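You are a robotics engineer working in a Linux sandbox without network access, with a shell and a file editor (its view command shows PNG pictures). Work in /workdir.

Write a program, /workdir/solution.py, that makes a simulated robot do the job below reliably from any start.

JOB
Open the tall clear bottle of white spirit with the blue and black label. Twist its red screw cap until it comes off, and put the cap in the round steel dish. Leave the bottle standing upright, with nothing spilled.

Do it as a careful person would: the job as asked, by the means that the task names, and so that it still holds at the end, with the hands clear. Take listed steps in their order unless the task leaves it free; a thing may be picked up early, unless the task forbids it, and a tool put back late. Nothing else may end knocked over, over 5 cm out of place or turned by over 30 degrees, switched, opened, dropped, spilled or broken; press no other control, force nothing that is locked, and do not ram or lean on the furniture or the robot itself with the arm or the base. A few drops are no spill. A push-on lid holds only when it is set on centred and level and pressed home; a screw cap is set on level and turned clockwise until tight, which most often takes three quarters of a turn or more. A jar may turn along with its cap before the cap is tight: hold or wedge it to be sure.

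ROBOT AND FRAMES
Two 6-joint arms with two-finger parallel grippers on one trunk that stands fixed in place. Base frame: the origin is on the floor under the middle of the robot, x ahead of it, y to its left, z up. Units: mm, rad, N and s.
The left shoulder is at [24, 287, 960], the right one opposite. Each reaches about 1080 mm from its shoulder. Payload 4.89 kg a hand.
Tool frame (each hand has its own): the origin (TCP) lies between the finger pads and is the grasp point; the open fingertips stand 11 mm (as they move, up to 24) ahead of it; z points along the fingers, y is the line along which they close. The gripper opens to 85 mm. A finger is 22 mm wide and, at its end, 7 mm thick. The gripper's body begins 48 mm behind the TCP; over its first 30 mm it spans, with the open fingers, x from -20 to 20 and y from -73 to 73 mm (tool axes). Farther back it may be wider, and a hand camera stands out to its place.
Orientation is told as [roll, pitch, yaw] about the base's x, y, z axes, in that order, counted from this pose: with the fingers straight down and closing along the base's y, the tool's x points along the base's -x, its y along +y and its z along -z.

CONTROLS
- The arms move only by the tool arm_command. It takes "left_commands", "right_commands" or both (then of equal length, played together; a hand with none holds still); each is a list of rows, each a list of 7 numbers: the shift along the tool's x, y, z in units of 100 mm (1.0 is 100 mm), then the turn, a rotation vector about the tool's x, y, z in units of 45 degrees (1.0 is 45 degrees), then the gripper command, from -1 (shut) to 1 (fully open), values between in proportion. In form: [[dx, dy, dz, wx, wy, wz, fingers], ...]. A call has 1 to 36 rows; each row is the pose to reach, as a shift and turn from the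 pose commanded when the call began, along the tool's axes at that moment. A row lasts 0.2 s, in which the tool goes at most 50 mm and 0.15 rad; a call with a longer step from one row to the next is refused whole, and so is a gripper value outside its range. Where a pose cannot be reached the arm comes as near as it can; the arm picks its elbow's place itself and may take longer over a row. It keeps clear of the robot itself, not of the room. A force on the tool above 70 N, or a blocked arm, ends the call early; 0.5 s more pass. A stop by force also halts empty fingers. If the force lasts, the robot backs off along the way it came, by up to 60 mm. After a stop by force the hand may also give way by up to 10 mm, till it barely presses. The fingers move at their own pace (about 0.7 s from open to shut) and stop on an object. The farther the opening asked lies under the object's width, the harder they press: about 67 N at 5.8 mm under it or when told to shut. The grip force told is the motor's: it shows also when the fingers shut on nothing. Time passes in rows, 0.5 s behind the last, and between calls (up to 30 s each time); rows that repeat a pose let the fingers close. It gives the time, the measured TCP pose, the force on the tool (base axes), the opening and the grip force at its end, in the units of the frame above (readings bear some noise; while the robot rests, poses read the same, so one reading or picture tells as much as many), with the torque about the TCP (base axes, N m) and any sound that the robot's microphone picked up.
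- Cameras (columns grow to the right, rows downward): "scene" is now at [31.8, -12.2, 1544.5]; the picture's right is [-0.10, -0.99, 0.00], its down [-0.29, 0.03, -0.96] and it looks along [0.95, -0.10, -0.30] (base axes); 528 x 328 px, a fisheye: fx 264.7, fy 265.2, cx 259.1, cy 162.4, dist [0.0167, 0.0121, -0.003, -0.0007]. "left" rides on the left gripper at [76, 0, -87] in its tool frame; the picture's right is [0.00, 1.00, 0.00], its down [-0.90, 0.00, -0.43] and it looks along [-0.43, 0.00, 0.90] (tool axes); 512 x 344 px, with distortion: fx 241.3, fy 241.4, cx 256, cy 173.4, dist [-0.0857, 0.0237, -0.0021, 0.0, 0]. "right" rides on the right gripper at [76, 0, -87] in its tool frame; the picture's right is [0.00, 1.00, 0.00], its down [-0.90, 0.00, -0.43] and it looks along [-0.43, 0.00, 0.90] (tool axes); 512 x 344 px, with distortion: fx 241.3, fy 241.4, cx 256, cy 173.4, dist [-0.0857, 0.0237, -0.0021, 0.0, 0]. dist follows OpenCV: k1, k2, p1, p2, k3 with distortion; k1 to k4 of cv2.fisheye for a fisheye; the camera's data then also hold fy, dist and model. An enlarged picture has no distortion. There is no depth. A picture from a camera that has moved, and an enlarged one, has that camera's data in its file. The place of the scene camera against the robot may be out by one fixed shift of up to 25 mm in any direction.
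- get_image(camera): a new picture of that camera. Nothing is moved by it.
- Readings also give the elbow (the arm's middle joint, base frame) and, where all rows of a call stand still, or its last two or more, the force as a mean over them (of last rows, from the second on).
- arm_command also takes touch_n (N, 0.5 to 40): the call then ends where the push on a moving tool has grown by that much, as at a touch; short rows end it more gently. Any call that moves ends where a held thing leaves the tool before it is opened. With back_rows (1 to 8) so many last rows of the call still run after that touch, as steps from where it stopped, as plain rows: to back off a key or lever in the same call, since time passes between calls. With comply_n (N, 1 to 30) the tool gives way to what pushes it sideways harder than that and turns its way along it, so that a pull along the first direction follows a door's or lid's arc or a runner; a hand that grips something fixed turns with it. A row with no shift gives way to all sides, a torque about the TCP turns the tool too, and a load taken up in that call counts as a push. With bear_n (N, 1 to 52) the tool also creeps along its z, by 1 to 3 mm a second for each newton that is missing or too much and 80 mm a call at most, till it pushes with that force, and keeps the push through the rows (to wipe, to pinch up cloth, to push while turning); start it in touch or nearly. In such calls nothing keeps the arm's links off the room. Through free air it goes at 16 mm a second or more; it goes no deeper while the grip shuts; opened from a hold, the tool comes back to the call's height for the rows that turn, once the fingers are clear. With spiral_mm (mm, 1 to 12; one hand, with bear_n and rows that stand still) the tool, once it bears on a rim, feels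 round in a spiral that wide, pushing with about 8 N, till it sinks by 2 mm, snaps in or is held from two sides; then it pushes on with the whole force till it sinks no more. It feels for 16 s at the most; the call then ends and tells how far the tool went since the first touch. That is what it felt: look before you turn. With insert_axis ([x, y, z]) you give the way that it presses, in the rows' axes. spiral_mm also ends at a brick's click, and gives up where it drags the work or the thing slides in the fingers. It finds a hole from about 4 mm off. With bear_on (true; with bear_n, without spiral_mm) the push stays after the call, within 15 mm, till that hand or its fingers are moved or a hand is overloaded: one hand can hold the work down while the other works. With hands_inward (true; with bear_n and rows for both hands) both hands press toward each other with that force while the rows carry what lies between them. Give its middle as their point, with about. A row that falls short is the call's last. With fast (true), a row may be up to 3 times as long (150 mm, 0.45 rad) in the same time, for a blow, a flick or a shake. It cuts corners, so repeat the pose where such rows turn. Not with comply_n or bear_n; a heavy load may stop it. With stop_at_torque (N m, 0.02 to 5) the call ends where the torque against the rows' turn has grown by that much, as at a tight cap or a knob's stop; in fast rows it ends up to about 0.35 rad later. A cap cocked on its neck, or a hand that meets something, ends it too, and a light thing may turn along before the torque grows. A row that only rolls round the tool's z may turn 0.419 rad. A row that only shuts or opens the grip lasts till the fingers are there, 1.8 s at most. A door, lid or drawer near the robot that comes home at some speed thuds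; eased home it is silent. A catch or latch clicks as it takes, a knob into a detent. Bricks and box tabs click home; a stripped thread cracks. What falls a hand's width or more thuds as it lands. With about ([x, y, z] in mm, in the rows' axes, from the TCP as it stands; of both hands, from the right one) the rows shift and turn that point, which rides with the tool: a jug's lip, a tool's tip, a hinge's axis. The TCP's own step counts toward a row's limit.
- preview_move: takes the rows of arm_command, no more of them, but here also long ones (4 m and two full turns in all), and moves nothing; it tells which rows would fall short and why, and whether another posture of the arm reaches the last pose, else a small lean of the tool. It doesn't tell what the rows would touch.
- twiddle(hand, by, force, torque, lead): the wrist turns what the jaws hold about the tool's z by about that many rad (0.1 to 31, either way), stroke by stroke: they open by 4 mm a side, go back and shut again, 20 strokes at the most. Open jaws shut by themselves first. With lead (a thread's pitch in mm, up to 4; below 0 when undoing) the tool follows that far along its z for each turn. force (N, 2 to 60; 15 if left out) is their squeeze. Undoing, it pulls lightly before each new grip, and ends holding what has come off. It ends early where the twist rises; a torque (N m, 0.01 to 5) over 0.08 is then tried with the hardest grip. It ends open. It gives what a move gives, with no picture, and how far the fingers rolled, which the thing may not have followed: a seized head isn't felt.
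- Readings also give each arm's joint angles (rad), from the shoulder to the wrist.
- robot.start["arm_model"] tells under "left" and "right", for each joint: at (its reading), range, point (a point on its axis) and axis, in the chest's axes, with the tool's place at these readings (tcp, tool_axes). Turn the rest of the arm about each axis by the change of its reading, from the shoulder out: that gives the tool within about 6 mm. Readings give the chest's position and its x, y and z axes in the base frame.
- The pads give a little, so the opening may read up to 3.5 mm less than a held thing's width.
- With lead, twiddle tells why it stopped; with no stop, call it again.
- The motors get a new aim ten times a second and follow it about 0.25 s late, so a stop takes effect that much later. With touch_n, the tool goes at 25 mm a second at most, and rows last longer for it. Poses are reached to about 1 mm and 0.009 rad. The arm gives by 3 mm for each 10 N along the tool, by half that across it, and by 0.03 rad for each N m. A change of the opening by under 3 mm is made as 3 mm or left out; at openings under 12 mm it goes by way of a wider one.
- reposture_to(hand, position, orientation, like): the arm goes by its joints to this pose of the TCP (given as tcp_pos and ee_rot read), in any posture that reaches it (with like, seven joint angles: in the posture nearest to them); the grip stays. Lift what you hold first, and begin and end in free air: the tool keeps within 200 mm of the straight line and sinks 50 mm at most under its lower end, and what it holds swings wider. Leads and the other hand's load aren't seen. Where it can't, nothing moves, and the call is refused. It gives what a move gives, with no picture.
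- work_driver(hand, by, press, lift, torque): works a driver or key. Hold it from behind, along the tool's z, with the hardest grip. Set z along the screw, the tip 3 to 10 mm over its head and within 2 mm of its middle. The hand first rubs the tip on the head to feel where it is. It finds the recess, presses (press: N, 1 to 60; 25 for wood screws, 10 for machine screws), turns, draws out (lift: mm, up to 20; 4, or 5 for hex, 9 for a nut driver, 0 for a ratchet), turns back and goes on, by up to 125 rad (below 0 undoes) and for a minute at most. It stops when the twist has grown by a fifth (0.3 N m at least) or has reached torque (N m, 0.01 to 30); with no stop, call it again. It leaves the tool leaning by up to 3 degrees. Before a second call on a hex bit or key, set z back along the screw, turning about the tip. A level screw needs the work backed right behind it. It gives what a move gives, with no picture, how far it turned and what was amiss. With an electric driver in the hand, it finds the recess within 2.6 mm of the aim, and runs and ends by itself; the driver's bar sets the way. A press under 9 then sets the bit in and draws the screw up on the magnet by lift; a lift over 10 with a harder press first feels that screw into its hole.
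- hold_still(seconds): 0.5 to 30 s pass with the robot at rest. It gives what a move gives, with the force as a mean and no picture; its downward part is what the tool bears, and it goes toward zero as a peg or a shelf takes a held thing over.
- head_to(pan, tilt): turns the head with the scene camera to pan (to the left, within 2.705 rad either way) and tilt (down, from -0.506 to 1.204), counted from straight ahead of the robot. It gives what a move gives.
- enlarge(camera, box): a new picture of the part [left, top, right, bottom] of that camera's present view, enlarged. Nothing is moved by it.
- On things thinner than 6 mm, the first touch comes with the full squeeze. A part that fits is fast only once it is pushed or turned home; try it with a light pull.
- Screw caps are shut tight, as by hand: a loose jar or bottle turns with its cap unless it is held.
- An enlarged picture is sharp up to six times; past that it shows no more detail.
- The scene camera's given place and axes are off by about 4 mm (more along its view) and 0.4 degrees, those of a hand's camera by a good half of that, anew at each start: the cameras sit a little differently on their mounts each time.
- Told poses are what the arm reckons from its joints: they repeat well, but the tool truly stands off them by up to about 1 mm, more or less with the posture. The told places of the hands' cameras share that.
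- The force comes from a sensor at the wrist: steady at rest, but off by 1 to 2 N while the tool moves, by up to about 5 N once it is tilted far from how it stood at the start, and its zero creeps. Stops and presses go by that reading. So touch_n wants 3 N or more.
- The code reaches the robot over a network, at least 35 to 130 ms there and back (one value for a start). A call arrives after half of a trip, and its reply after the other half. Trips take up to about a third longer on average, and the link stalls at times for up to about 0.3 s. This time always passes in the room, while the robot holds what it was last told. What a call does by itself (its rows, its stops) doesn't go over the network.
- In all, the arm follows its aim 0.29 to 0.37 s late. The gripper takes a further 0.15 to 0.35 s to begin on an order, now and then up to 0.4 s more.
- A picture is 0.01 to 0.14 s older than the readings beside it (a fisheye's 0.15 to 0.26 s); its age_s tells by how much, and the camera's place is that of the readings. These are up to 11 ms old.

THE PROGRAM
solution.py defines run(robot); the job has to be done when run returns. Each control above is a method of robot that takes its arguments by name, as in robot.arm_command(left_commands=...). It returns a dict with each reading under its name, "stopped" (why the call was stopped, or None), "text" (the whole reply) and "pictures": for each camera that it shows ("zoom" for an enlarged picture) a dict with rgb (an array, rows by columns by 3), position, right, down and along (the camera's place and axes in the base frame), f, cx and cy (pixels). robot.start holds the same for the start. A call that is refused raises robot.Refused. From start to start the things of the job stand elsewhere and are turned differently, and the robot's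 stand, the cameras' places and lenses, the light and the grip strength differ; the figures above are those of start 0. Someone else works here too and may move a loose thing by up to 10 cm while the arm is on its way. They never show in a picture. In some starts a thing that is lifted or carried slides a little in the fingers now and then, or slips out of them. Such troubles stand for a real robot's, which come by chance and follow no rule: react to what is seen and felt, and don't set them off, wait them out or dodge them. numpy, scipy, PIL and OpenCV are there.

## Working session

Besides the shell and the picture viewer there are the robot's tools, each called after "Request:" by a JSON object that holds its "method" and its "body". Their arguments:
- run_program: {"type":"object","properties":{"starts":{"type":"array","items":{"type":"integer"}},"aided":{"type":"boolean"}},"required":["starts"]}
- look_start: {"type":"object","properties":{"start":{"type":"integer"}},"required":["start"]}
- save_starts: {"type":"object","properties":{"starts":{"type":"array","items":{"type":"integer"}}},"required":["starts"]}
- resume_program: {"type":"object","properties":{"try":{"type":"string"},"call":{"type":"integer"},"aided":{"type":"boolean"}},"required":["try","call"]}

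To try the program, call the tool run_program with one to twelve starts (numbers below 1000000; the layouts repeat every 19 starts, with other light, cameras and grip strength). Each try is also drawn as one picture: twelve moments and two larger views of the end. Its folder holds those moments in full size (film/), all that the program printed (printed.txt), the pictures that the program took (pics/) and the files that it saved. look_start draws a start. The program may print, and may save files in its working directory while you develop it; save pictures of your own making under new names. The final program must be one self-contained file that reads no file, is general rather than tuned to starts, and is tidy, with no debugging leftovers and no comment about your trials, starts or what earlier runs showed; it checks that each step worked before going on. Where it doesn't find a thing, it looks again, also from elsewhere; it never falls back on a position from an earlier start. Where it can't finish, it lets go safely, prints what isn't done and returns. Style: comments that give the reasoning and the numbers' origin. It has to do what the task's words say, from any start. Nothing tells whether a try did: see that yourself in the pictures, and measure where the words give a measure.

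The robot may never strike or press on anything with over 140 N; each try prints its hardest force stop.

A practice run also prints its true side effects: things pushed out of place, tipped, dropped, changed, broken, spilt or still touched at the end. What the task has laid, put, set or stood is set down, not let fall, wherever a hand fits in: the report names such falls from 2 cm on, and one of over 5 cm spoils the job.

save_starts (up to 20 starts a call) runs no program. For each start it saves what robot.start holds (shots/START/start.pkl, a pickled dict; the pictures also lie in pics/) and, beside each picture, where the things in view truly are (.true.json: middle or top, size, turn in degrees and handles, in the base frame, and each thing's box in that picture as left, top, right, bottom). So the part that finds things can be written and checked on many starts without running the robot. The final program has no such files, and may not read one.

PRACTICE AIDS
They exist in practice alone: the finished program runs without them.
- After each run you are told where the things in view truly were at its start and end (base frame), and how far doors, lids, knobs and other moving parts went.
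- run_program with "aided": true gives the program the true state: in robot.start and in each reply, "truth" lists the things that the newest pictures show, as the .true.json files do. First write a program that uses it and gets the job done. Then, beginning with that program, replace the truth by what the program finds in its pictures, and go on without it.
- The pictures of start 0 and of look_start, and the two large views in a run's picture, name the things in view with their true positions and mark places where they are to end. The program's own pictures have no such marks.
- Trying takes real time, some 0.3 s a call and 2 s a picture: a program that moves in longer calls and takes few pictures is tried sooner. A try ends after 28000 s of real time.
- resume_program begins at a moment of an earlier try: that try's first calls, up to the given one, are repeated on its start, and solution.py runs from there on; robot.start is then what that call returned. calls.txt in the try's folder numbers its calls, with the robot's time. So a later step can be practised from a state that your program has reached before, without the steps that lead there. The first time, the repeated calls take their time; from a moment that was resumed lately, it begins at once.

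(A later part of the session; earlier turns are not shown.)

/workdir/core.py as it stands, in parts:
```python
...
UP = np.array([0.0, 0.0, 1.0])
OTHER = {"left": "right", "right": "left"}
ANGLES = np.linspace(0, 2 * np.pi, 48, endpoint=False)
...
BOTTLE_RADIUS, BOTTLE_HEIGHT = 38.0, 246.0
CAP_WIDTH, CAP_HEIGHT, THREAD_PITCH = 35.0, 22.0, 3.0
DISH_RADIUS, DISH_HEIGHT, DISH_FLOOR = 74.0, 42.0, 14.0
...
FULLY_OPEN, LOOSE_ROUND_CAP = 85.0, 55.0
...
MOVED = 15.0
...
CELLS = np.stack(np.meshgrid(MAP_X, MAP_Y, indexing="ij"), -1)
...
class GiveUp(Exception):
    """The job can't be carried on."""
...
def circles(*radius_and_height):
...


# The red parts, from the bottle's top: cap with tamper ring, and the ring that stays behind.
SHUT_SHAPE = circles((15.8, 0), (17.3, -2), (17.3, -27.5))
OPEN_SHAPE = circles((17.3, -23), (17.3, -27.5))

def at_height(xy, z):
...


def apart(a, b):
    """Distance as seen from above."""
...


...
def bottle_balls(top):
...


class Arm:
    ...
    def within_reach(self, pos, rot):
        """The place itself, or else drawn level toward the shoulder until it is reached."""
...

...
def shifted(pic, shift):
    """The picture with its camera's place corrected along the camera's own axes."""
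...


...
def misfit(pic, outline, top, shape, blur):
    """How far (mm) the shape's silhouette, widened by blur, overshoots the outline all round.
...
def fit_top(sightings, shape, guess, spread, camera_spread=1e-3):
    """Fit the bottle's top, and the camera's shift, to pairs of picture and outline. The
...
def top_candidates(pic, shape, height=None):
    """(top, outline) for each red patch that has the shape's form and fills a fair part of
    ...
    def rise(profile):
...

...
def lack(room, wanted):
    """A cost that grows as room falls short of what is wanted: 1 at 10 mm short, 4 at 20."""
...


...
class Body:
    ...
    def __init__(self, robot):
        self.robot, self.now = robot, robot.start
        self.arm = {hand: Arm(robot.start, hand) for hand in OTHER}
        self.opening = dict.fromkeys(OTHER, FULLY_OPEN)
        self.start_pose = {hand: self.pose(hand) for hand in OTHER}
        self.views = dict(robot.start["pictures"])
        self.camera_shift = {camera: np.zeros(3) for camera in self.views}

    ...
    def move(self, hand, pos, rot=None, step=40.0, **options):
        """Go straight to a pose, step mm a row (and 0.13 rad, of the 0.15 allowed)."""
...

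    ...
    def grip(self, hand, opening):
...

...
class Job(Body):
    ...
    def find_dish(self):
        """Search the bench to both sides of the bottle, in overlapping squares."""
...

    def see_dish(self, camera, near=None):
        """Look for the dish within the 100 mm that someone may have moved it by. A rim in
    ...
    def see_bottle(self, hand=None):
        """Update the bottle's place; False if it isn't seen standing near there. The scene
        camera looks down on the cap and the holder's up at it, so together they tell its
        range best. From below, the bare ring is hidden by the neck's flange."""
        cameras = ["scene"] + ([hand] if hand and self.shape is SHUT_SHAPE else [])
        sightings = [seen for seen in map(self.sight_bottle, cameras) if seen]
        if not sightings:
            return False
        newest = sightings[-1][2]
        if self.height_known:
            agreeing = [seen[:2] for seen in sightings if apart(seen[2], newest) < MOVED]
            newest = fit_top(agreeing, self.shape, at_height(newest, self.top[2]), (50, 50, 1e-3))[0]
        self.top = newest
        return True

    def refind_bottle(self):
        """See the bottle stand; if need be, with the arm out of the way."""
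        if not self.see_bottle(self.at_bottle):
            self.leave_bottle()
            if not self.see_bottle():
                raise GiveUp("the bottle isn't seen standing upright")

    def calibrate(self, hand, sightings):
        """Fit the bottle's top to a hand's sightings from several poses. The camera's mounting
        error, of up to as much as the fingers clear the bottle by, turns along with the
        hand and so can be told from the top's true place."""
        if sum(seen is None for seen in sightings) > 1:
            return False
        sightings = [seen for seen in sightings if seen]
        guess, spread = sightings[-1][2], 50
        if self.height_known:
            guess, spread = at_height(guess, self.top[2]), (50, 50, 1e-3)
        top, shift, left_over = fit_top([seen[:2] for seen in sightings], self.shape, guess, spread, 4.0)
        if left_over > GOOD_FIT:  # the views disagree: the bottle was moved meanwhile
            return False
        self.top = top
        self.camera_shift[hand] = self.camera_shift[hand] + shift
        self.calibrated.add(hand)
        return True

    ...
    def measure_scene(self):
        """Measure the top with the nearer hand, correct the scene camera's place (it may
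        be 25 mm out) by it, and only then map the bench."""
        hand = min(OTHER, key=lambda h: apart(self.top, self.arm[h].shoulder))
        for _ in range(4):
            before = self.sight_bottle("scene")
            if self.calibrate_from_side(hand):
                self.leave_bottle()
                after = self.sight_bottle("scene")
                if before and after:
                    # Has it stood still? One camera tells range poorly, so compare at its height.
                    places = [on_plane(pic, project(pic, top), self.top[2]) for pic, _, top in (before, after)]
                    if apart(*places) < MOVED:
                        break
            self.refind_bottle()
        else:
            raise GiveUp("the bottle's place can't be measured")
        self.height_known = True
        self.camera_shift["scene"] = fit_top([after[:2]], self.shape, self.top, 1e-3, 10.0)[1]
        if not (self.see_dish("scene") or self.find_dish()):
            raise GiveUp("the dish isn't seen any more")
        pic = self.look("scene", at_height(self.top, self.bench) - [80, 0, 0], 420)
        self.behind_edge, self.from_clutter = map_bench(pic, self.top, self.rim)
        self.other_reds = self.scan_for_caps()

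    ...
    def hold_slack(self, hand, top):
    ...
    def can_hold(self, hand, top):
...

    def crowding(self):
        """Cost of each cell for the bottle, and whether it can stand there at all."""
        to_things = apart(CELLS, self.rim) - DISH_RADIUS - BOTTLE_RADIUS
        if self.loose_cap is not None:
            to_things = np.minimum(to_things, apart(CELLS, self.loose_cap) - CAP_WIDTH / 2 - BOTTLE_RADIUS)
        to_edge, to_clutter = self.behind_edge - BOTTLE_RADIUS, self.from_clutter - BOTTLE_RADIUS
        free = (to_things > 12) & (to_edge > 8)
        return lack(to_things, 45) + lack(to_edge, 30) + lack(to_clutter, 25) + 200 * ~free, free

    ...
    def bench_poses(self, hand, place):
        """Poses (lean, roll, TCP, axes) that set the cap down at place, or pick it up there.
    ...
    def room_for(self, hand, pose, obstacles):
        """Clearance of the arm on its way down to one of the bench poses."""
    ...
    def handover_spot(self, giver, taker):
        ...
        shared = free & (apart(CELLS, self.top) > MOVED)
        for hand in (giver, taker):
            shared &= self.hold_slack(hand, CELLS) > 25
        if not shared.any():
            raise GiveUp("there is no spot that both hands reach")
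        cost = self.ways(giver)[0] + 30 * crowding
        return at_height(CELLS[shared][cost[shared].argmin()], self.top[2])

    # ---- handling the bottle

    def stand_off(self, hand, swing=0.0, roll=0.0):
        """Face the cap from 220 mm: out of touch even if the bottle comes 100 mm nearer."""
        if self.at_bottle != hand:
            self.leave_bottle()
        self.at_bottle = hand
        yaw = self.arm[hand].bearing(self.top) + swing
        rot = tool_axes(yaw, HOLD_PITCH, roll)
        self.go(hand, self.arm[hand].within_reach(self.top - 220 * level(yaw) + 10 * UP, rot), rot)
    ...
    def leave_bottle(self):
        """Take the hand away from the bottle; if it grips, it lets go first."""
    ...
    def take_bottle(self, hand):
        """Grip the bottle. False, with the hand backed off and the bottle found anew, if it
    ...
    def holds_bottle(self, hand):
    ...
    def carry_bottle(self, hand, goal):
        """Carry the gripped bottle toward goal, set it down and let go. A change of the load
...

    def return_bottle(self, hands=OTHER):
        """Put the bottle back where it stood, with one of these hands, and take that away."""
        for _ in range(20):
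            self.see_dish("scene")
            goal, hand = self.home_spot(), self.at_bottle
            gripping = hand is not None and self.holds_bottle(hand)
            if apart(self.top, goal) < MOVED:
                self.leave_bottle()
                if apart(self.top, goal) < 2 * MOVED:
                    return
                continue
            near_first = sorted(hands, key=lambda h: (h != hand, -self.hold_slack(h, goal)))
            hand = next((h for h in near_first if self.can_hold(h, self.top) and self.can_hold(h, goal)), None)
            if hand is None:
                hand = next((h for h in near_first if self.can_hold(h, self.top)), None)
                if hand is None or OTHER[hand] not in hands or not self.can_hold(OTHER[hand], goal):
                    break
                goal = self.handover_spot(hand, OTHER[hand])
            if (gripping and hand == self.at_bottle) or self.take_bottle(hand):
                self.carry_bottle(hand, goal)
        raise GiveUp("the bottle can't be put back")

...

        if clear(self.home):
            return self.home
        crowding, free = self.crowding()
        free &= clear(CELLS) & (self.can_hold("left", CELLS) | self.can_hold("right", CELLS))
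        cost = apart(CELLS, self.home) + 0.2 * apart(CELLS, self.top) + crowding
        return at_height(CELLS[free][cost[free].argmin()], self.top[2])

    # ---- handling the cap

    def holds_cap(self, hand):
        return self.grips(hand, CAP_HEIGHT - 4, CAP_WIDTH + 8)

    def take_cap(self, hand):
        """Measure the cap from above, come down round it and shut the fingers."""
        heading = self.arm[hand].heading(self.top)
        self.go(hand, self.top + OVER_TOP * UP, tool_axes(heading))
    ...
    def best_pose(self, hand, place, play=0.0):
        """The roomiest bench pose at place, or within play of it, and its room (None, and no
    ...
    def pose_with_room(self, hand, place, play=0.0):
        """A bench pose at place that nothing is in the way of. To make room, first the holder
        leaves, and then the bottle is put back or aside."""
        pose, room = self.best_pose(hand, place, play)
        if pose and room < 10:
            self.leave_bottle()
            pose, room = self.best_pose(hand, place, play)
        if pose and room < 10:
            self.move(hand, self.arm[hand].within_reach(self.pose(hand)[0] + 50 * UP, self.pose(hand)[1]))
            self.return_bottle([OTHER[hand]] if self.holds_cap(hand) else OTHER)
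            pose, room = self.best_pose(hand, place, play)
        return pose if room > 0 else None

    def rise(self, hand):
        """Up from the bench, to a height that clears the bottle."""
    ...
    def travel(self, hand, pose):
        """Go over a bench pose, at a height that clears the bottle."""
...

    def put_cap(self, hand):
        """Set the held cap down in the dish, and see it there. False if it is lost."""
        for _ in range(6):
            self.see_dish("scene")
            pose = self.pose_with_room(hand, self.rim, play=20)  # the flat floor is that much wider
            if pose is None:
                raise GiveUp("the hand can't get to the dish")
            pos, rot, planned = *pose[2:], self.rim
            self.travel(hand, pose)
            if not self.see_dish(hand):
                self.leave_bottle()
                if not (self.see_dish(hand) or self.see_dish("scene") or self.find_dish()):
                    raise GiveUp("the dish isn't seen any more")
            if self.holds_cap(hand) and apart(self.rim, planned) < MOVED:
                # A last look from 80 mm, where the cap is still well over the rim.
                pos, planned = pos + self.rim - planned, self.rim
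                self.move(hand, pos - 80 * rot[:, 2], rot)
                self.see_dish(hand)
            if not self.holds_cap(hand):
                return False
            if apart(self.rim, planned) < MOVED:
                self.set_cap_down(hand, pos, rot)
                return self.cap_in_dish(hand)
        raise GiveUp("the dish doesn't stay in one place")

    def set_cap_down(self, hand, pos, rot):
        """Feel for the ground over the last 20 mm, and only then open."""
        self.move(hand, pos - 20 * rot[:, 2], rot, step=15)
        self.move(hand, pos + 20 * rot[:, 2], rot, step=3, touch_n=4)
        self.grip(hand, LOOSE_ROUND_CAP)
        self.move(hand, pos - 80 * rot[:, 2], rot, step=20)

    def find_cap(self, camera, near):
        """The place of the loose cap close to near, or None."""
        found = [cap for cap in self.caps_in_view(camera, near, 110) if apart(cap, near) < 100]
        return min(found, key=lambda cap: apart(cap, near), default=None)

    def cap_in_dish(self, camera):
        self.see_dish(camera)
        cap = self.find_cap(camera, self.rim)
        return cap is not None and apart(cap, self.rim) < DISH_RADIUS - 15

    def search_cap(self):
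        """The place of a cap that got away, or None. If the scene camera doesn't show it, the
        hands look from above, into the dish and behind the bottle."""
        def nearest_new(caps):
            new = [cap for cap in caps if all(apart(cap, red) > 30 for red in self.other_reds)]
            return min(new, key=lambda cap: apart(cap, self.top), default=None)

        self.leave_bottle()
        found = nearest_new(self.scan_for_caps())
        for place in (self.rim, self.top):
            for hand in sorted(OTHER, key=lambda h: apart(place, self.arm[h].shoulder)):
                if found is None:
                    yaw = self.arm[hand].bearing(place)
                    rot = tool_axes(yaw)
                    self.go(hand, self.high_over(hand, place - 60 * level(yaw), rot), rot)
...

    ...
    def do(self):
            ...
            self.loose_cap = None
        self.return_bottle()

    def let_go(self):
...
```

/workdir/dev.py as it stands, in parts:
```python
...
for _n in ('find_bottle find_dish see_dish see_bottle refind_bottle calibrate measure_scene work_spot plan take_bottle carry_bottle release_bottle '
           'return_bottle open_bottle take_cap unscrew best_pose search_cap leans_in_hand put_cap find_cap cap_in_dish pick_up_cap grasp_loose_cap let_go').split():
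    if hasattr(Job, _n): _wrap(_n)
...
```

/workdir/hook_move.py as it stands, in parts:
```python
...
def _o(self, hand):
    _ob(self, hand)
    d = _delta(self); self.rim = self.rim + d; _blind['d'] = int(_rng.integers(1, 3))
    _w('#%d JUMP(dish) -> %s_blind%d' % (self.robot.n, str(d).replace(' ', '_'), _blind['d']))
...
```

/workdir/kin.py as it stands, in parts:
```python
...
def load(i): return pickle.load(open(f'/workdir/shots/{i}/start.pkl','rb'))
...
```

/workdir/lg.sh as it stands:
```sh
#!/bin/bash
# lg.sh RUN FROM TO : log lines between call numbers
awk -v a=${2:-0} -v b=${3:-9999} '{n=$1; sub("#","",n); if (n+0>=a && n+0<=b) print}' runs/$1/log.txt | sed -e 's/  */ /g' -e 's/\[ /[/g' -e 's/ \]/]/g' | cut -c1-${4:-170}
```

```bash
cd /workdir && ./lg.sh 017_start777001 83 111 150 | cut -c1-140; cat zp.py; python3 zp.py 017_start777001 89 90 92 94 95 97
```

```text
#83 leans_in_hand() -> False top [899.9 -230.2 1048.3] err [-0.1 0.8 -8.7] tilt 1 yaw -111.0
#84 see_dish(scene) -> False score 0.51 rim [803.3 -108. 844.3] err [-0.7 0.]
 #85 88.8 arm l [858.3, -258.9, 946.4] F [-2.4, 2.9, -4.6] Mz -0.02 w 68.9 34.3 q 0.644 -0.058 
 #86 91.2 arm l [858.3, -258.6, 936.9] F [-2.0, 2.6, 0.0] Mz 0.01 w 68.9 35.0 q 0.641 -0.059 ["stopped in row 8 (left hand): TOUCH now lies 
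 #87 93.6 arm l [858.3, -258.7, 936.9] F [-2.4, 2.4, 1.7] Mz 0.02 w 85.1 0.0 q 0.641 -0.059 
 #88 96.0 arm l [751.6, -167.9, 979.1] F [-2.9, 3.2, 1.5] Mz -0.02 w 85.1 0.0 q 1.374 -0.072 
#90 see_bottle(left) -> True top [848.9 -251. 1048.3] err [-10.1 10. 2.3] tilt 0 yaw -114.0
#90 refind_bottle() -> None top [848.9 -251. 1048.3] err [-10.1 10. 2.3] tilt 0 yaw -114.0
#90 release_bottle(left) -> None top [848.9 -251. 1048.3] err [-10.1 10. 2.3] tilt 0 yaw -114.0
#90 carry_bottle(left,[860. -260. 1048.3]) -> None top [848.9 -251. 1048.3] err [-10.1 10. 2.3] tilt 0 yaw -114.0
#91 see_dish(scene) -> False score 0.50 rim [803.3 -108. 844.3] err [-0.7 0.]
#91 work_spot(left) -> (150.00,[848.9 -251. 1048.3]) top [848.9 -251. 1048.3] err [-10.1 10. 2.3] tilt 0 yaw -114.0
#91 work_spot(right) -> (1133.42,[830. 150. 1048.3]) top [848.9 -251. 1048.3] err [-10.1 10. 2.3] tilt 0 yaw -114.0
#91 plan() -> (left,[848.9 -251. 1048.3]) top [848.9 -251. 1048.3] err [-10.1 10. 2.3] tilt 0 yaw -114.0
#92 see_bottle() -> True top [861. -261. 1048.3] err [2. -0. 2.3] tilt 0 yaw -114.0
 #93 97.9 arm l [727.5, -147.2, 988.8] F [-2.6, 2.1, 1.7] Mz 0.06 w 85.1 0.1 q 1.494 -0.075 
#95 see_bottle(left) -> True top [859.2 -260.6 1048.3] err [0.2 0.4 2.3] tilt 0 yaw -114.0
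#95 refind_bottle() -> None top [859.2 -260.6 1048.3] err [0.2 0.4 2.3] tilt 0 yaw -114.0
#95 take_bottle(left) -> False top [859.2 -260.6 1048.3] err [0.2 0.4 2.3] tilt 0 yaw -114.0
#96 see_dish(scene) -> False score 0.49 rim [803.3 -108. 844.3] err [-0.7 0.]
#96 work_spot(left) -> (150.12,[859.2 -260.6 1048.3]) top [859.2 -260.6 1048.3] err [0.2 0.4 2.3] tilt 0 yaw -114.0
#96 work_spot(right) -> (1123.06,[830. 150. 1048.3]) top [859.2 -260.6 1048.3] err [0.2 0.4 2.3] tilt 0 yaw -114.0
#96 plan() -> (left,[859.2 -260.6 1048.3]) top [859.2 -260.6 1048.3] err [0.2 0.4 2.3] tilt 0 yaw -114.0
#97 see_bottle() -> True top [860.8 -261.1 1048.3] err [1.8 -0.1 2.3] tilt 0 yaw -114.0
 #98 99.5 arm l [737.1, -156.0, 975.2] F [-2.8, 2.8, 1.7] Mz 0.05 w 85.1 0.1 q 1.447 -0.075 
#100 see_bottle(left) -> True top [858.8 -260.7 1048.3] err [-0.2 0.3 2.3] tilt 0 yaw -114.0
 #101 101.0 arm l [769.6, -184.6, 975.3] F [-2.9, 3.1, 1.8] Mz 0.01 w 85.1 0.1 q 1.274 -0.059 
#103 see_bottle(left) -> True top [858. -260.4 1048.3] err [-1. 0.6 2.3] tilt 0 yaw -114.0
 #104 102.5 arm l [803.6, -214.0, 975.8] F [-2.7, 2.9, 1.5] Mz 0.03 w 85.1 0.1 q 1.07 -0.066 
#106 see_bottle(left) -> True top [857.6 -260.3 1048.3] err [-1.4 0.7 2.3] tilt 0 yaw -114.0
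 #107 105.7 arm l [829.4, -236.5, 945.8] F [-2.6, 2.8, 2.1] Mz 0.0 w 85.1 0.1 q 0.885 -0.061 
#108 see_bottle(None) -> True top [860.5 -261.1 1048.3] err [1.5 -0.1 2.3] tilt 0 yaw -114.0
 #109 108.2 arm l [859.0, -259.7, 934.4] F [-2.8, 3.1, 1.4] Mz -0.01 w 85.1 0.1 q 0.63 -0.054 
#110 see_bottle(None) -> True top [860.5 -261.2 1048.3] err [1.5 -0.2 2.3] tilt 0 yaw -114.0
 #111 110.4 arm l [858.6, -259.7, 934.9] F [-3.7, 3.4, 1.4] Mz 0.06 w 68.9 33.3 q 0.632 -0.056 
#111 take_bottle(left) -> True top [860.5 -261.2 1048.3] err [0.5 -0.2 1.3] tilt 0 yaw -114.0 tcp-axis(tool) [0.6 0.1 -1.8]
import sys,pickle,cv2,numpy as np
from mont import mont
import core
D=pickle.load(open(f'runs/{sys.argv[1]}/dev.pkl','rb'))
sel=[int(a) for a in sys.argv[2:]]
ims=[]
for n,cam,p,T,sh in D['pics']:
    if sel and not (n in sel if len(sel)!=2 else sel[0]<=n<=sel[1]): continue
    im=p['rgb'][...,::-1].copy()
    for o in core.red_outlines(p): cv2.polylines(im,[o.astype(np.int32)],True,(0,255,0),1)
    cv2.putText(im,f'{n} {cam}',(5,30),0,1.0,(0,255,255),2); ims.append(im)
c=min(len(ims),6 if len(ims)>12 else 4); mont(ims,'m.png',c,min(400,1500//c))
```

View /workdir/m.png

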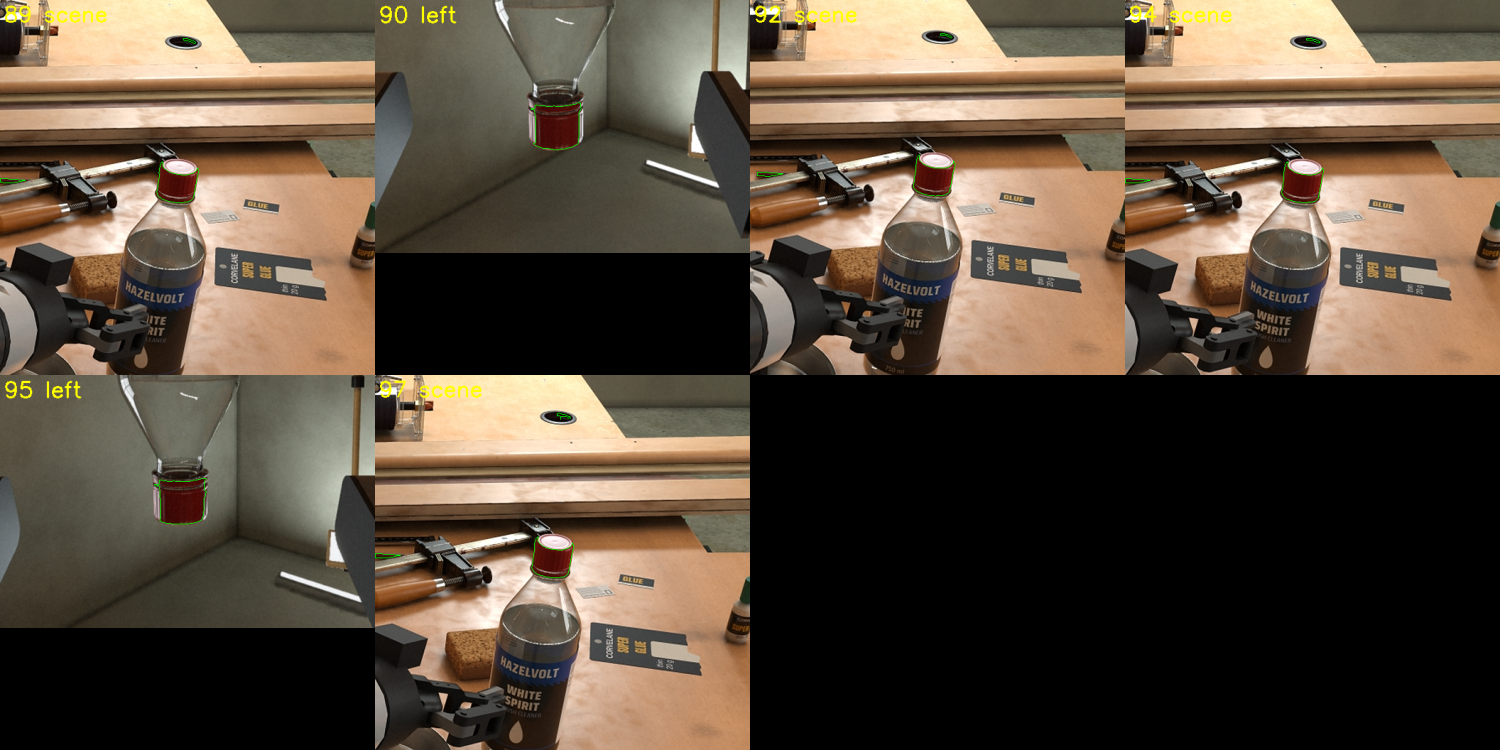

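```bash
cd /workdir && cat > t14.py <<'E'
# errors of single hand side-view sightings (height known) on logged pictures
import sys,glob,pickle,re,numpy as np,core
from multiprocessing import Pool
def one(d):
    D=pickle.load(open(d+'/dev.pkl','rb')); L=open(d+'/log.txt').read()
    m=re.search(r'#(\d+) measure_scene.*top \[ *(\S+) +(\S+) +([\d.]+) *\]',L)
    if not m: return []
    n0,z=int(m.group(1)),float(m.group(4))
    m=re.search(r'#(\d+) take_cap',L); n1=int(m.group(1)) if m else 9999
    ns={int(x) for x in re.findall(r'#(\d+) see_bottle\((?:left|right)\)',L)}
    out=[]
    for n,cam,p,T,sh in D['pics']:
        if cam=='scene' or not n0<n<n1 or n not in ns or not sh[cam].any(): continue
        true=np.array(T['white spirit bottle']['centre'])+[0,0,125]
        p=core.shifted(p,sh[cam]); c=core.top_candidates(p,core.SHUT_SHAPE,z)
        if not c: out.append((d,n,np.nan,np.nan)); continue
        t,o=min(c,key=lambda c:np.linalg.norm(c[0]-true))
        t=core.fit_top([(p,o)],core.SHUT_SHAPE,core.at_height(t,z),(50,50,1e-3))[0]
        u=core.at_height(true-p['position'],0); u/=np.linalg.norm(u); e=t-true
        out.append((d,n,e@u,np.cross(u,e)[2]))
    return out
if __name__=='__main__':
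    R=Pool(8).map(one,sorted(glob.glob(f'runs/{sys.argv[1]}_start*')))
    A=np.array([r[2:] for x in R for r in x]); print(len(A),'missed',np.isnan(A[:,0]).sum()); A=A[~np.isnan(A[:,0])]
    print('range mean %.1f sd %.1f'%(A[:,0].mean(),A[:,0].std()),np.percentile(A[:,0],[0,2,10,50,90,98,100]).round(1),'side',np.percentile(A[:,1],[0,2,50,98,100]).round(1))
    for x in R:
        bad=[(r[1],round(r[2],1)) for r in x if not abs(r[2])<6]
        if bad: print(x[0][0][5:],bad)
E
nproc; time python3 t14.py '01[4567]'
```

```text
2
295 missed 0
range mean -4.9 sd 3.3 [-14.3 -12.5  -8.9  -4.9  -1.5   2.3   7.6] side [-2.  -1.3  0.2  2.7  2.9]
014_start15 [(80, np.float64(-6.2)), (88, np.float64(-7.0)), (91, np.float64(-8.6)), (100, np.float64(-8.7)), (105, np.float64(-7.1)), (108, np.float64(-6.3)), (111, np.float64(-7.8)), (120, np.float64(-7.3)), (125, np.float64(-7.3)), (131, np.float64(-6.9)), (140, np.float64(-8.9)), (148, np.float64(-7.1)), (151, np.float64(-6.9)), (160, np.float64(-7.3)), (168, np.float64(-8.1)), (171, np.float64(-8.2)), (180, np.float64(-8.9)), (185, np.float64(-7.1)), (188, np.float64(-6.5)), (191, np.float64(-6.3)), (205, np.float64(-6.0)), (208, np.float64(-6.4)), (211, np.float64(-6.2)), (220, np.float64(-9.6)), (225, np.float64(-7.7)), (228, np.float64(-6.4)), (231, np.float64(-6.7)), (245, np.float64(-7.1)), (248, np.float64(-6.4)), (251, np.float64(-7.1)), (268, np.float64(-7.6)), (271, np.float64(-6.1)), (285, np.float64(-6.9)), (288, np.float64(-6.6)), (291, np.float64(-7.1)), (300, np.float64(-6.3)), (308, np.float64(-6.1)), (311, np.float64(-6.2)), (320, np.float64(-9.0))]
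015_start100 [(75, np.float64(-9.9)), (78, np.float64(-11.4)), (81, np.float64(-10.6)), (95, np.float64(-10.1)), (100, np.float64(-11.0)), (103, np.float64(-10.7)), (106, np.float64(-11.6)), (128, np.float64(-10.8)), (133, np.float64(-11.3)), (136, np.float64(-11.4)), (139, np.float64(-11.3))]
015_start35 [(47, np.float64(-7.2)), (50, np.float64(-7.6)), (53, np.float64(-7.4)), (64, np.float64(-7.9)), (69, np.float64(-7.0)), (72, np.float64(-8.7)), (75, np.float64(-8.0))]
015_start37 [(93, np.float64(-6.5)), (96, np.float64(-6.5))]
016_start100 [(47, np.float64(-8.7)), (50, np.float64(-8.9)), (53, np.float64(-8.9)), (78, np.float64(-8.0)), (83, np.float64(-8.9)), (86, np.float64(-8.7)), (89, np.float64(-9.5))]
016_start2 [(77, np.float64(-6.1))]
016_start37 [(125, np.float64(-6.1))]
017_start135790 [(106, np.float64(-6.5))]
017_start314159 [(52, np.float64(-6.0)), (55, np.float64(-7.0)), (58, np.float64(-7.3)), (83, np.float64(-7.4)), (88, np.float64(-7.9)), (91, np.float64(-8.1)), (94, np.float64(-7.6))]
017_start424242 [(52, np.float64(7.4)), (55, np.float64(7.5)), (58, np.float64(7.6))]
017_start500009 [(61, np.float64(-9.4)), (64, np.float64(-10.0)), (67, np.float64(-9.6)), (92, np.float64(-10.0)), (97, np.float64(-8.8)), (100, np.float64(-10.7)), (103, np.float64(-10.1))]
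017_start777001 [(61, np.float64(-12.6)), (64, np.float64(-13.4)), (67, np.float64(-12.9)), (90, np.float64(-14.3)), (95, np.float64(-11.5)), (100, np.float64(-12.5)), (103, np.float64(-13.9)), (106, np.float64(-13.9))]
017_start987654 [(61, np.float64(-6.5)), (64, np.float64(-6.4)), (67, np.float64(-6.3)), (91, np.float64(-6.3)), (96, np.float64(-6.4))]
real	0m7.148s
user	0m9.299s
sys	0m2.696s
```

```bash
cd /workdir && grep -h -E 'calibrate\((left|right)\) -> True' runs/01[567]_*/log.txt | sed -e 's/  */ /g' -e 's/\[ /[/g' | sed -E 's/.*calibrate\((.).*err (\[[^]]*\]).*shift (.*)/\1 \2 \3/' | awk 'NR%4==1' | cut -c1-120 | head -20; cat > t15.py <<'E'
# collect side-calibration sets and later side sightings (outlines only)
import sys,glob,pickle,re,numpy as np,core
out=[]
for d in sorted(glob.glob('runs/01[4567]_start*')):
    D=pickle.load(open(d+'/dev.pkl','rb')); L=open(d+'/log.txt').read()
    m=re.search(r'#(\d+) take_cap',L); n1=int(m.group(1))-9 if m else 9999
    cal=[(int(n),h) for n,h in re.findall(r'#(\d+) calibrate\((\w+)\) -> True',L) if int(n)<n1]
    ns={int(x) for x in re.findall(r'#(\d+) see_bottle\((?:left|right)\)',L)}
    def item(n,cam,p,T):
        true=np.array(T['white spirit bottle']['centre'])+[0,0,125.]
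        c=core.top_candidates(p,core.SHUT_SHAPE)
        if not c: return None
        t,o=min(c,key=lambda c:np.linalg.norm(c[0]-true))
        if np.linalg.norm(t-true)>60: return None
        return dict(n=n,cam=cam,pic={k:v for k,v in p.items() if k!='rgb'},outline=o,true=true,rough=t)
    sets=[]
    for n,h in cal:
        v=[x for x in D['pics'] if x[1]==h and x[0]<=n][-5:]
        sets.append((n,h,[i for i in (item(*x[:4]) for x in v) if i]))
    later=[i for i in (item(*x[:4]) for x in D['pics'] if x[1]!='scene' and x[0] in ns and x[0]<min(n1,150)) if i]
    out.append((d,sets,later))
pickle.dump(out,open('side.pkl','wb')); print(len(out))
E
python3 t15.py
```

```text
r [0.4 -0.1 1.1] {'s': '[0. 0. 0.]', 'r': '[3.2 0.8 -4.8]', 'l': '[0. 0. 0.]'}
r [0.1 -1. 0.9] {'s': '[-3.1 18.8 1.1]', 'r': '[3.4 0.6 -8. ]', 'l': '[-3.2 1.6 -7.4]'}
r [0.7 0.1 -0.5] {'s': '[6.1 17.6 0.8]', 'r': '[-1.3 -1.1 -2.3]', 'l': '[3.6 -1.6 -6.1]'}
r [-1.2 -0.9 -0.3] {'s': '[9.7 10.3 1.1]', 'r': '[-1.4 0.6 2.2]', 'l': '[-1.6 1.2 -5.4]'}
l [0.2 -0.9 0.4] {'s': '[0. 0. 0.]', 'r': '[0. 0. 0.]', 'l': '[-0.7 -0.6 -1.6]'}
r [-0.3 -0.1 -0.1] {'s': '[-1.6 19.5 0. ]', 'r': '[-1.7 -0.5 -4.8]', 'l': '[2.2 2. -4.5]'}
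r [0.6 0.3 -0.3] {'s': '[0.8 18.3 2.7]', 'r': '[0.3 -1.2 -3. ]', 'l': '[2.1 2.2 -3.2]'}
r [-0.1 0.3 0.5] {'s': '[8.7 14.7 3.8]', 'r': '[3.5 -0.8 -1.6]', 'l': '[1.1 3.6 -1.1]'}
l [0. -0.3 1.2] {'s': '[0. 0. 0.]', 'r': '[0. 0. 0.]', 'l': '[-1.1 1.9 -0.5]'}
r [0.8 0.6 0.4] {'s': '[0. 0. 0.]', 'r': '[-0.4 -0.7 -0.7]', 'l': '[0. 0. 0.]'}
l [0.4 0.6 0.7] {'s': '[-2.9 3.6 2.2]', 'r': '[1.6 -1.4 -3. ]', 'l': '[-0.8 -0.7 -4.8]'}
r [-0.2 0.1 1. ] {'s': '[-8.8 0.9 -0.7]', 'r': '[1.1 1. -9.1]', 'l': '[-3.1 2.4 -9. ]'}
l [-0. -0.6 1.5] {'s': '[3.1 8. 0.9]', 'r': '[-0.8 -1. -1.9]', 'l': '[0.5 0.5 -6.4]'}
l [-0.3 1. -1.7] {'s': '[-2.7 13.9 0.9]', 'r': '[-0.7 -2.8 8.6]', 'l': '[0.8 0.4 -0.5]'}
r [0.8 -1.5 1.5] {'s': '[0. 0. 0.]', 'r': '[2.5 1.9 -0.5]', 'l': '[0. 0. 0.]'}
l [-0.1 0.3 2.3] {'s': '[-0.2 11. 0. ]', 'r': '[-1.6 0. -2.2]', 'l': '[4.3 4.7 -11.9]'}
r [0.3 0.2 -0. ] {'s': '[-2.1 8.7 1.1]', 'r': '[2.1 1.1 -2.3]', 'l': '[2. -0.2 -5.9]'}
30
```

```bash
cd /workdir && cat > t16.py <<'E'
import pickle,numpy as np,core,sys
from core import *
from scipy.optimize import least_squares
from multiprocessing import Pool
DATA=pickle.load(open('side.pkl','rb'))
def make(blur_sd=0.5,asym=1.0,along=4.0,radius=17.3,loss='soft_l1',top_r=15.8,topz=0.0):
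    shape=circles((top_r,topz),(radius,-2),(radius,-27.5))
    def fit(sight,guess,spread,cam=1e-3):
        def mis(x):
            m=np.concatenate([misfit(shifted(p,x[3:6]),o,guess+x[:3],shape,b) for (p,o),b in zip(sight,x[6:])])
            return np.where(m>0,m*asym,m)
        known=np.r_[np.broadcast_to(spread,3),np.broadcast_to(cam,3),[blur_sd]*len(sight)]
        x=least_squares(lambda x:np.r_[mis(x)/0.5,x/known],np.zeros(len(known)),loss=loss,x_scale=np.minimum(known,5)).x
        return guess+x[:3],x[3:6],np.sqrt(np.mean(mis(x)**2))
    return fit,(4.0,4.0,along) if along>2.5 else (2.5,2.5,along)
def ev(kw):
    fit,cs=make(**kw); C=[];S=[];R=[];LO=[]
    for d,sets,later in DATA:
        z=None; sh={}
        for n,h,v in sets:
            g=v[-1]['rough']
            t,s,lo=fit([(i['pic'],i['outline']) for i in v],g if z is None else at_height(g,z),50 if z is None else (50,50,1e-3),cs)
            if z is None: z=t[2]
            C.append(t-v[-1]['true']); S.append(s); sh[h]=(n,s); LO.append(lo)
        for i in later[::3]:
            if i['cam'] in sh and i['n']>sh[i['cam']][0]:
                p=shifted(i['pic'],sh[i['cam']][1]); t=fit([(p,i['outline'])],at_height(i['rough'],z),(50,50,1e-3))[0]
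                u=at_height(i['true']-p['position'],0); u/=np.linalg.norm(u); R.append((t-i['true'])@u)
    C,S,R=map(np.array,(C,S,R))
    return '%s\n   cal mean %s sd %s max %s | along %.1f±%.1f | range %.1f±%.1f [%.1f %.1f] | left %.2f max %.2f'%(kw,C.mean(0).round(1),C.std(0).round(1),abs(C).max(0).round(1),S[:,2].mean(),S[:,2].std(),R.mean(),R.std(),R.min(),R.max(),np.mean(LO),max(LO))
if __name__=='__main__':
    for r in Pool(2).imap(ev,eval(sys.argv[1])): print(r,flush=True)
E
time python3 t16.py "[{},dict(along=2.),dict(along=1.),dict(blur_sd=1.),dict(asym=0.3),dict(asym=0.3,along=2.),dict(radius=17.0),dict(radius=17.0,along=2.,topz=0.5)]"
```

```text
{}
   cal mean [0.2 0.1 1. ] sd [0.5 0.6 0.6] max [1.6 1.5 2.4] | along -3.4±3.3 | range -4.4±3.2 [-12.9 7.5] | left 0.31 max 0.50
{'along': 2.0}
   cal mean [0.3 0.1 0.6] sd [0.5 0.6 0.7] max [1.6 1.5 2.1] | along -1.4±2.6 | range -2.7±3.2 [-11.3 7.5] | left 0.31 max 0.49
{'along': 1.0}
   cal mean [0.3 0.1 0.5] sd [0.5 0.6 0.7] max [1.6 1.5 1.9] | along -0.5±2.2 | range -1.8±3.4 [-10.2 8.5] | left 0.31 max 0.49
{'blur_sd': 1.0}
   cal mean [0.2 0.1 0.7] sd [0.5 0.6 0.7] max [1.5 1.5 2.2] | along -1.6±2.8 | range -3.0±3.5 [-12.6 8.7] | left 0.30 max 0.49
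{'asym': 0.3}
   cal mean [0.3 0.1 0.6] sd [0.5 0.6 0.6] max [1.6 1.6 2. ] | along -1.0±2.6 | range -1.6±2.8 [-8.9 7.4] | left 0.14 max 0.26
{'asym': 0.3, 'along': 2.0}
   cal mean [0.3 0.1 0.5] sd [0.5 0.6 0.7] max [1.7 1.6 2. ] | along -0.5±2.2 | range -1.1±2.9 [-8.0 6.6] | left 0.14 max 0.27
{'radius': 17.0}
   cal mean [0.2 0.1 0.4] sd [0.5 0.6 0.6] max [1.5 1.5 1.7] | along -1.2±2.9 | range -2.6±2.9 [-10.9 8.6] | left 0.30 max 0.48
{'radius': 17.0, 'along': 2.0, 'topz': 0.5}
   cal mean [ 0.3  0.1 -0.2] sd [0.5 0.6 0.7] max [1.6 1.5 1.6] | along -0.5±2.5 | range -1.9±3.1 [-10.3 7.9] | left 0.29 max 0.46
real	0m22.224s
user	0m41.744s
sys	0m0.162s
```

```bash
cd /workdir && python3 t16.py "[dict(along=2.,radius=17.0),dict(along=2.,radius=16.8),dict(along=2.5,radius=17.0,top_r=15.5),dict(along=1.5,radius=17.0,blur_sd=0.3)]"; cat t11.py; python3 t11.py '01[57]'
```

```text
{'along': 2.0, 'radius': 17.0}
   cal mean [0.2 0.1 0.3] sd [0.5 0.6 0.7] max [1.6 1.5 1.7] | along -0.6±2.5 | range -2.0±3.1 [-10.5 7.9] | left 0.30 max 0.48
{'along': 2.0, 'radius': 16.8}
   cal mean [0.2 0.1 0. ] sd [0.5 0.6 0.7] max [1.5 1.5 1.5] | along -0.1±2.5 | range -1.6±3.0 [-10.0 8.2] | left 0.30 max 0.47
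{'along': 2.5, 'radius': 17.0, 'top_r': 15.5}
   cal mean [0.3 0.1 0.4] sd [0.5 0.6 0.7] max [1.6 1.5 1.8] | along -0.6±2.6 | range -2.2±3.0 [-10.7 8.1] | left 0.30 max 0.48
{'along': 1.5, 'radius': 17.0, 'blur_sd': 0.3}
   cal mean [0.2 0.1 0.2] sd [0.5 0.6 0.7] max [1.6 1.5 1.7] | along -0.6±2.4 | range -1.8±2.9 [-9.7 6.9] | left 0.30 max 0.49
import pickle,glob,sys,numpy as np,core
from core import *
from multiprocessing import Pool
np.set_printoptions(precision=1,suppress=True,linewidth=220)
def one(f):
    D=pickle.load(open(f,'rb')); L=open(f.replace('dev.pkl','log.txt')).read().split('\n')
    op=[int(l.split()[0][1:]) for l in L if 'open_bottle' in l and l[0]=='#']; op=op[0] if op else 1e9
    out=[]; shift=None
    for n,cam,p,T,sh in D['pics']:
        b=T.get('white spirit bottle')
        if b is None or cam!='scene' or n<13 or b['tilt']>0: continue
        top=np.array(b['centre'])+[0,0,125.]; c=project(p,top-15*UP)
        if not (np.abs(c-[p['rgb'].shape[1]/2,p['rgb'].shape[0]/2])<60).all() or p['f']<1300: continue
        shape=SHUT_SHAPE if n<op else OPEN_SHAPE
        if shift is None:
            c=min(top_candidates(p,shape),key=lambda c:apart(c[0],top)); shift=fit_top([(p,c[1])],shape,top,1e-3,10.)[1]
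        p=shifted(p,shift); C=top_candidates(p,shape,top[2]); good=[c for c in C if apart(c[0],top)<20]
        for t,o in C:
            out.append((f[5:-8],n,n<op,apart(t,top)<20,*(t-top)[:2],fit_top([(p,o)],shape,t,(500,500,1))[2],hull_area(o)/hull_area(project(p,t+shape)),has_blue_label(p,t)))
        if not good: out.append((f[5:-8],n,n<op,None))
    return out
R=sum(Pool(8).map(one,sorted(glob.glob(f'runs/{sys.argv[1]}_*/dev.pkl'))),[])
print('missed',[r[:3] for r in R if r[3] is None]); print('false',[r for r in R if r[3] is not None and not r[3]])
for shut in (True,False):
    A=np.array([r[4:] for r in R if r[2]==shut and r[3]],float); print(shut,len(A),'x',np.percentile(A[:,0],[0,5,50,95,100]),'y',np.percentile(A[:,1],[0,5,50,95,100]),'fit',np.percentile(A[:,2]*10,[50,95,100]),'fill',np.percentile(A[:,3]*100,[0,5,50,100]),'label',A[:,4].mean())
print([(r[0],r[1],round(r[4]),round(r[5]),round(r[6],2)) for r in R if r[3] and np.hypot(r[4],r[5])>5])
missed [('017_start314159', 74, True)]
false [('015_start100', 175, False, np.False_, np.float64(-178.37169876138933), np.float64(-98.98657056772117), np.float64(0.7107051714011542), 0.524994141757026, np.False_), ('015_start100', 178, False, np.False_, np.float64(-241.68209197590795), np.float64(-99.18948150164428), np.float64(0.6805196758981619), 0.505740062393655, np.False_), ('015_start101', 113, False, np.False_, np.float64(-159.61184466410214), np.float64(-105.71322576371901), np.float64(0.6729467315695572), 0.5439958943596327, np.False_), ('015_start101', 116, False, np.False_, np.float64(-221.92309097851876), np.float64(-123.88783621849129), np.float64(0.7029110017618265), 0.48389679060946905, np.False_), ('017_start314159', 135, False, np.False_, np.float64(-220.91747928297104), np.float64(-96.43593615322618),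 np.float64(0.4064065092830654), 0.41383823721663493, np.False_), ('017_start500009', 141, False, np.False_, np.float64(-169.8195336357088), np.float64(-104.0139879889436), np.float64(0.6982368567436207), 0.5900375738075656, np.False_)]
True 344 x [-4.5 -2.8  0.1  1.5  3. ] y [-2.5 -1.5 -0.1  0.7  1.5] fit [1.4 3.  5. ] fill [ 82.4  90.1  98.1 104.6] label 0.6686046511627907
False 86 x [-4.7 -4.4 -1.1  0.8  1.7] y [-2.5 -1.5  0.1  1.   2.3] fit [1.8 2.8 5.5] fill [41.3 44.1 50.4 65.3] label 0.43023255813953487
[]
```

```bash
cd /workdir && cp core.py core_v2.py && python3 - <<'E'
s=open('core.py').read()
def rep(old,new):
    global s
    assert s.count(old)==1,(s.count(old),old)
    s=s.replace(old,new)
rep("circles((15.8, 0), (17.3, -2), (17.3, -27.5))","circles((15.8, 0), (17.0, -2), (17.0, -27.5))")
rep("circles((17.3, -23), (17.3, -27.5))","circles((17.0, -23), (17.0, -27.5))")
rep("self.shape, guess, spread, 4.0)","self.shape, guess, spread, 2.0)")
rep('''        newest = sightings[-1][2]
        if self.height_known:
            agreeing = [seen[:2] for seen in sightings if apart(seen[2], newest) < MOVED]
            newest = fit_top(agreeing, self.shape, at_height(newest, self.top[2]), (50, 50, 1e-3))[0]
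        self.top = newest
        return True
''','''        if self.height_known:
            guess = at_height(sightings[0][2], self.top[2])
            agreeing = [seen[:2] for seen in sightings if apart(seen[2], guess) < 2 * MOVED]
            self.top = fit_top(agreeing, self.shape, guess, (50, 50, 1e-3))[0]
        else:
            self.top = sightings[-1][2]
        return True
''')
rep('''    def crowding(self):
        """Cost of each cell for the bottle, and whether it can stand there at all."""
        to_things = apart(CELLS, self.rim) - DISH_RADIUS - BOTTLE_RADIUS
        if self.loose_cap is not None:
            to_things = np.minimum(to_things, apart(CELLS, self.loose_cap) - CAP_WIDTH / 2 - BOTTLE_RADIUS)
        to_edge,''','''    def gap_to_things(self, places):
        """What a bottle at these places leaves to the dish, and to a loose cap."""
        gap = apart(places, self.rim) - DISH_RADIUS
        if self.loose_cap is not None:
            gap = np.minimum(gap, apart(places, self.loose_cap) - CAP_WIDTH / 2)
        return gap - BOTTLE_RADIUS

    def crowding(self):
        """Cost of each cell for the bottle, and whether it can stand there at all."""
        to_things = self.gap_to_things(CELLS)
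        to_edge,''')
i=s.index("    def return_bottle(self"); j=s.index("    # ---- handling the cap")
s=s[:i]+'''    def move_bottle(self, place, hands=HANDS):
        """Stand the bottle at place, using these hands only, and take the hand away."""
        for _ in range(20):
            self.see_dish("scene")
            goal, hand = self.free_spot(place, hands), self.at_bottle
            gripping = hand is not None and self.holds_bottle(hand)
            if apart(self.top, goal) < MOVED:
                self.leave_bottle()
                if apart(self.top, goal) < 2 * MOVED:
                    return
                continue
            able = [h for h in hands if self.can_hold(h, self.top)]
            if not able:
                break
            hand = max(able, key=lambda h: (self.can_hold(h, goal), h == hand, self.hold_slack(h, goal)))
            if not self.can_hold(hand, goal):
                goal = self.handover_spot(hand, OTHER[hand])
            if (gripping and hand == self.at_bottle) or self.take_bottle(hand):
                self.carry_bottle(hand, goal)
        raise GiveUp("the bottle can't be moved where it should go")

'''+s[j:]
rep('''    # ---- handling the bottle
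''','''    def free_spot(self, place, hands):
        """The place itself if the bottle can be stood there, or else the nearest such."""
        def reached(spots):
            return np.any([self.can_hold(hand, spots) for hand in hands], axis=0)

        if reached(place) and self.gap_to_things(place) > 8:
            return place
        crowding, free = self.crowding()
        cost = apart(CELLS, place) + 0.2 * apart(CELLS, self.top) + crowding
        usable = free & reached(CELLS)
        return at_height(CELLS[usable][cost[usable].argmin()], self.top[2])

    def spot_aside(self, hand, place, movers):
        """A spot for the bottle that leaves hand room to come down at place. The bottle's
        own is best, as that saves a carry; else one that is on the way there."""
        crowding, free = self.crowding()
        free &= np.any([self.can_hold(mover, CELLS) for mover in movers], axis=0)
        spots = at_height(np.vstack([self.free_spot(self.home, movers)[:2], CELLS[free]]), self.top[2])
        room = np.max([self.room_for(hand, pose, bottle_balls(spots))
                       for pose in self.bench_poses(hand, place)], axis=0)
        cost = apart(spots, self.top) + apart(spots, self.home) + np.r_[0, 300 + 30 * crowding[free]]
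        return spots[np.argmin(cost + 100 * lack(room, 40))]

    # ---- handling the bottle
''')
rep('OTHER = {"left": "right", "right": "left"}','HANDS = ("left", "right")\nOTHER = {"left": "right", "right": "left"}')
s=s.replace("for hand in OTHER","for hand in HANDS").replace("min(OTHER,","min(HANDS,").replace("sorted(OTHER,","sorted(HANDS,").replace("fromkeys(OTHER,","fromkeys(HANDS,")
rep('''        if pose and room < 10:
            self.move(hand, self.arm[hand].within_reach(self.pose(hand)[0] + 50 * UP, self.pose(hand)[1]))
            self.return_bottle([OTHER[hand]] if self.holds_cap(hand) else OTHER)
            pose, room = self.best_pose(hand, place, play)
''','''        if pose and room < 10 and self.bench_poses(hand, place):
            movers = HANDS
            if self.holds_cap(hand):
                movers = [OTHER[hand]]
                pos, rot = self.pose(hand)
                self.move(hand, self.arm[hand].within_reach(at_height(pos, self.top[2] + 160), rot))
            self.move_bottle(self.spot_aside(hand, place, movers), movers)
            pose, room = self.best_pose(hand, place, play)
''')
rep("leaves, and then the bottle is put back or aside.","leaves, and then the bottle is stood aside.")
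i=s.index("    def put_cap(self"); j=s.index("    def find_cap(self")
s=s[:i]+'''    def put_cap(self, hand):
        """Set the held cap down in the dish, and see it there. False if it is lost."""
        for _ in range(6):
            self.see_dish("scene")
            planned = self.rim
            pose = self.pose_with_room(hand, planned, play=20)  # the flat floor is that much wider
            if pose is not None:
                self.travel(hand, pose)
            if not self.see_dish(hand):
                self.leave_bottle()
                if not (self.see_dish(hand) or self.see_dish("scene") or self.find_dish()):
                    raise GiveUp("the dish isn't seen any more")
            if not self.holds_cap(hand):
                return False
            if apart(self.rim, planned) > MOVED:
                continue
            if pose is None:
                raise GiveUp("the hand can't get to the dish")

            # A last look from 80 mm, where the cap is still well over the rim.
            pos, rot, planned = pose[2] + self.rim - planned, pose[3], self.rim
            self.move(hand, pos - 80 * rot[:, 2], rot)
            still_there = self.see_dish(hand) and apart(self.rim, planned) < MOVED
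            if not self.holds_cap(hand):
                return False
            if still_there:
                return self.set_cap_down(hand, pos, rot) and self.cap_in_dish(hand)
            self.rise(hand)
        raise GiveUp("the dish doesn't stay in one place")

    def set_cap_down(self, hand, pos, rot):
        """Feel for the ground from above the rim's height on, and only then open. False if
        the cap got away before it touched."""
        self.move(hand, pos - 40 * rot[:, 2], rot, step=15)
        touched = not self.move(hand, pos + 20 * rot[:, 2], rot, step=3, touch_n=4)
        set_down = touched and self.holds_cap(hand)
        self.grip(hand, LOOSE_ROUND_CAP)
        self.move(hand, pos - 80 * rot[:, 2], rot, step=20)
        return set_down

'''+s[j:]
rep('''        self.see_dish(camera)
        cap = self.find_cap(camera, self.rim)
        return''','''        cap = self.find_cap(camera, self.rim) if self.see_dish(camera) else None
        return''')
rep('''        self.leave_bottle()
        found = nearest_new''','''        self.leave_bottle()
        self.see_dish("scene")
        found = nearest_new''')
rep("        self.return_bottle()\n","        self.move_bottle(self.home)\n")
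open('core.py','w').write(s)
E
sed -i 's/return_bottle open_bottle/move_bottle spot_aside set_cap_down open_bottle/' dev.py; python3 t11.py '01[57]' | cut -c1-250 | grep -v '^false'; sed -i 's/_rng.integers(1, 3)/_rng.integers(1, 3)/' hook_move.py; cat core.py dev.py hook_move.py > solution.py; python3 -c "import solution"; rm -f log.txt
```

```text
missed [('017_start314159', 74, True)]
True 344 x [-4.4 -2.8 -0.   1.4  2.9] y [-2.2 -1.3 -0.1  0.7  1.4] fit [1.4 3.  5. ] fill [ 83.8  91.6  99.7 106.2] label 0.6686046511627907
False 86 x [-4.5 -4.2 -0.9  0.8  1.7] y [-2.3 -1.3  0.1  1.   2.2] fit [1.8 2.9 5.7] fill [42.5 45.4 51.9 67.1] label 0.43023255813953487
[]
```

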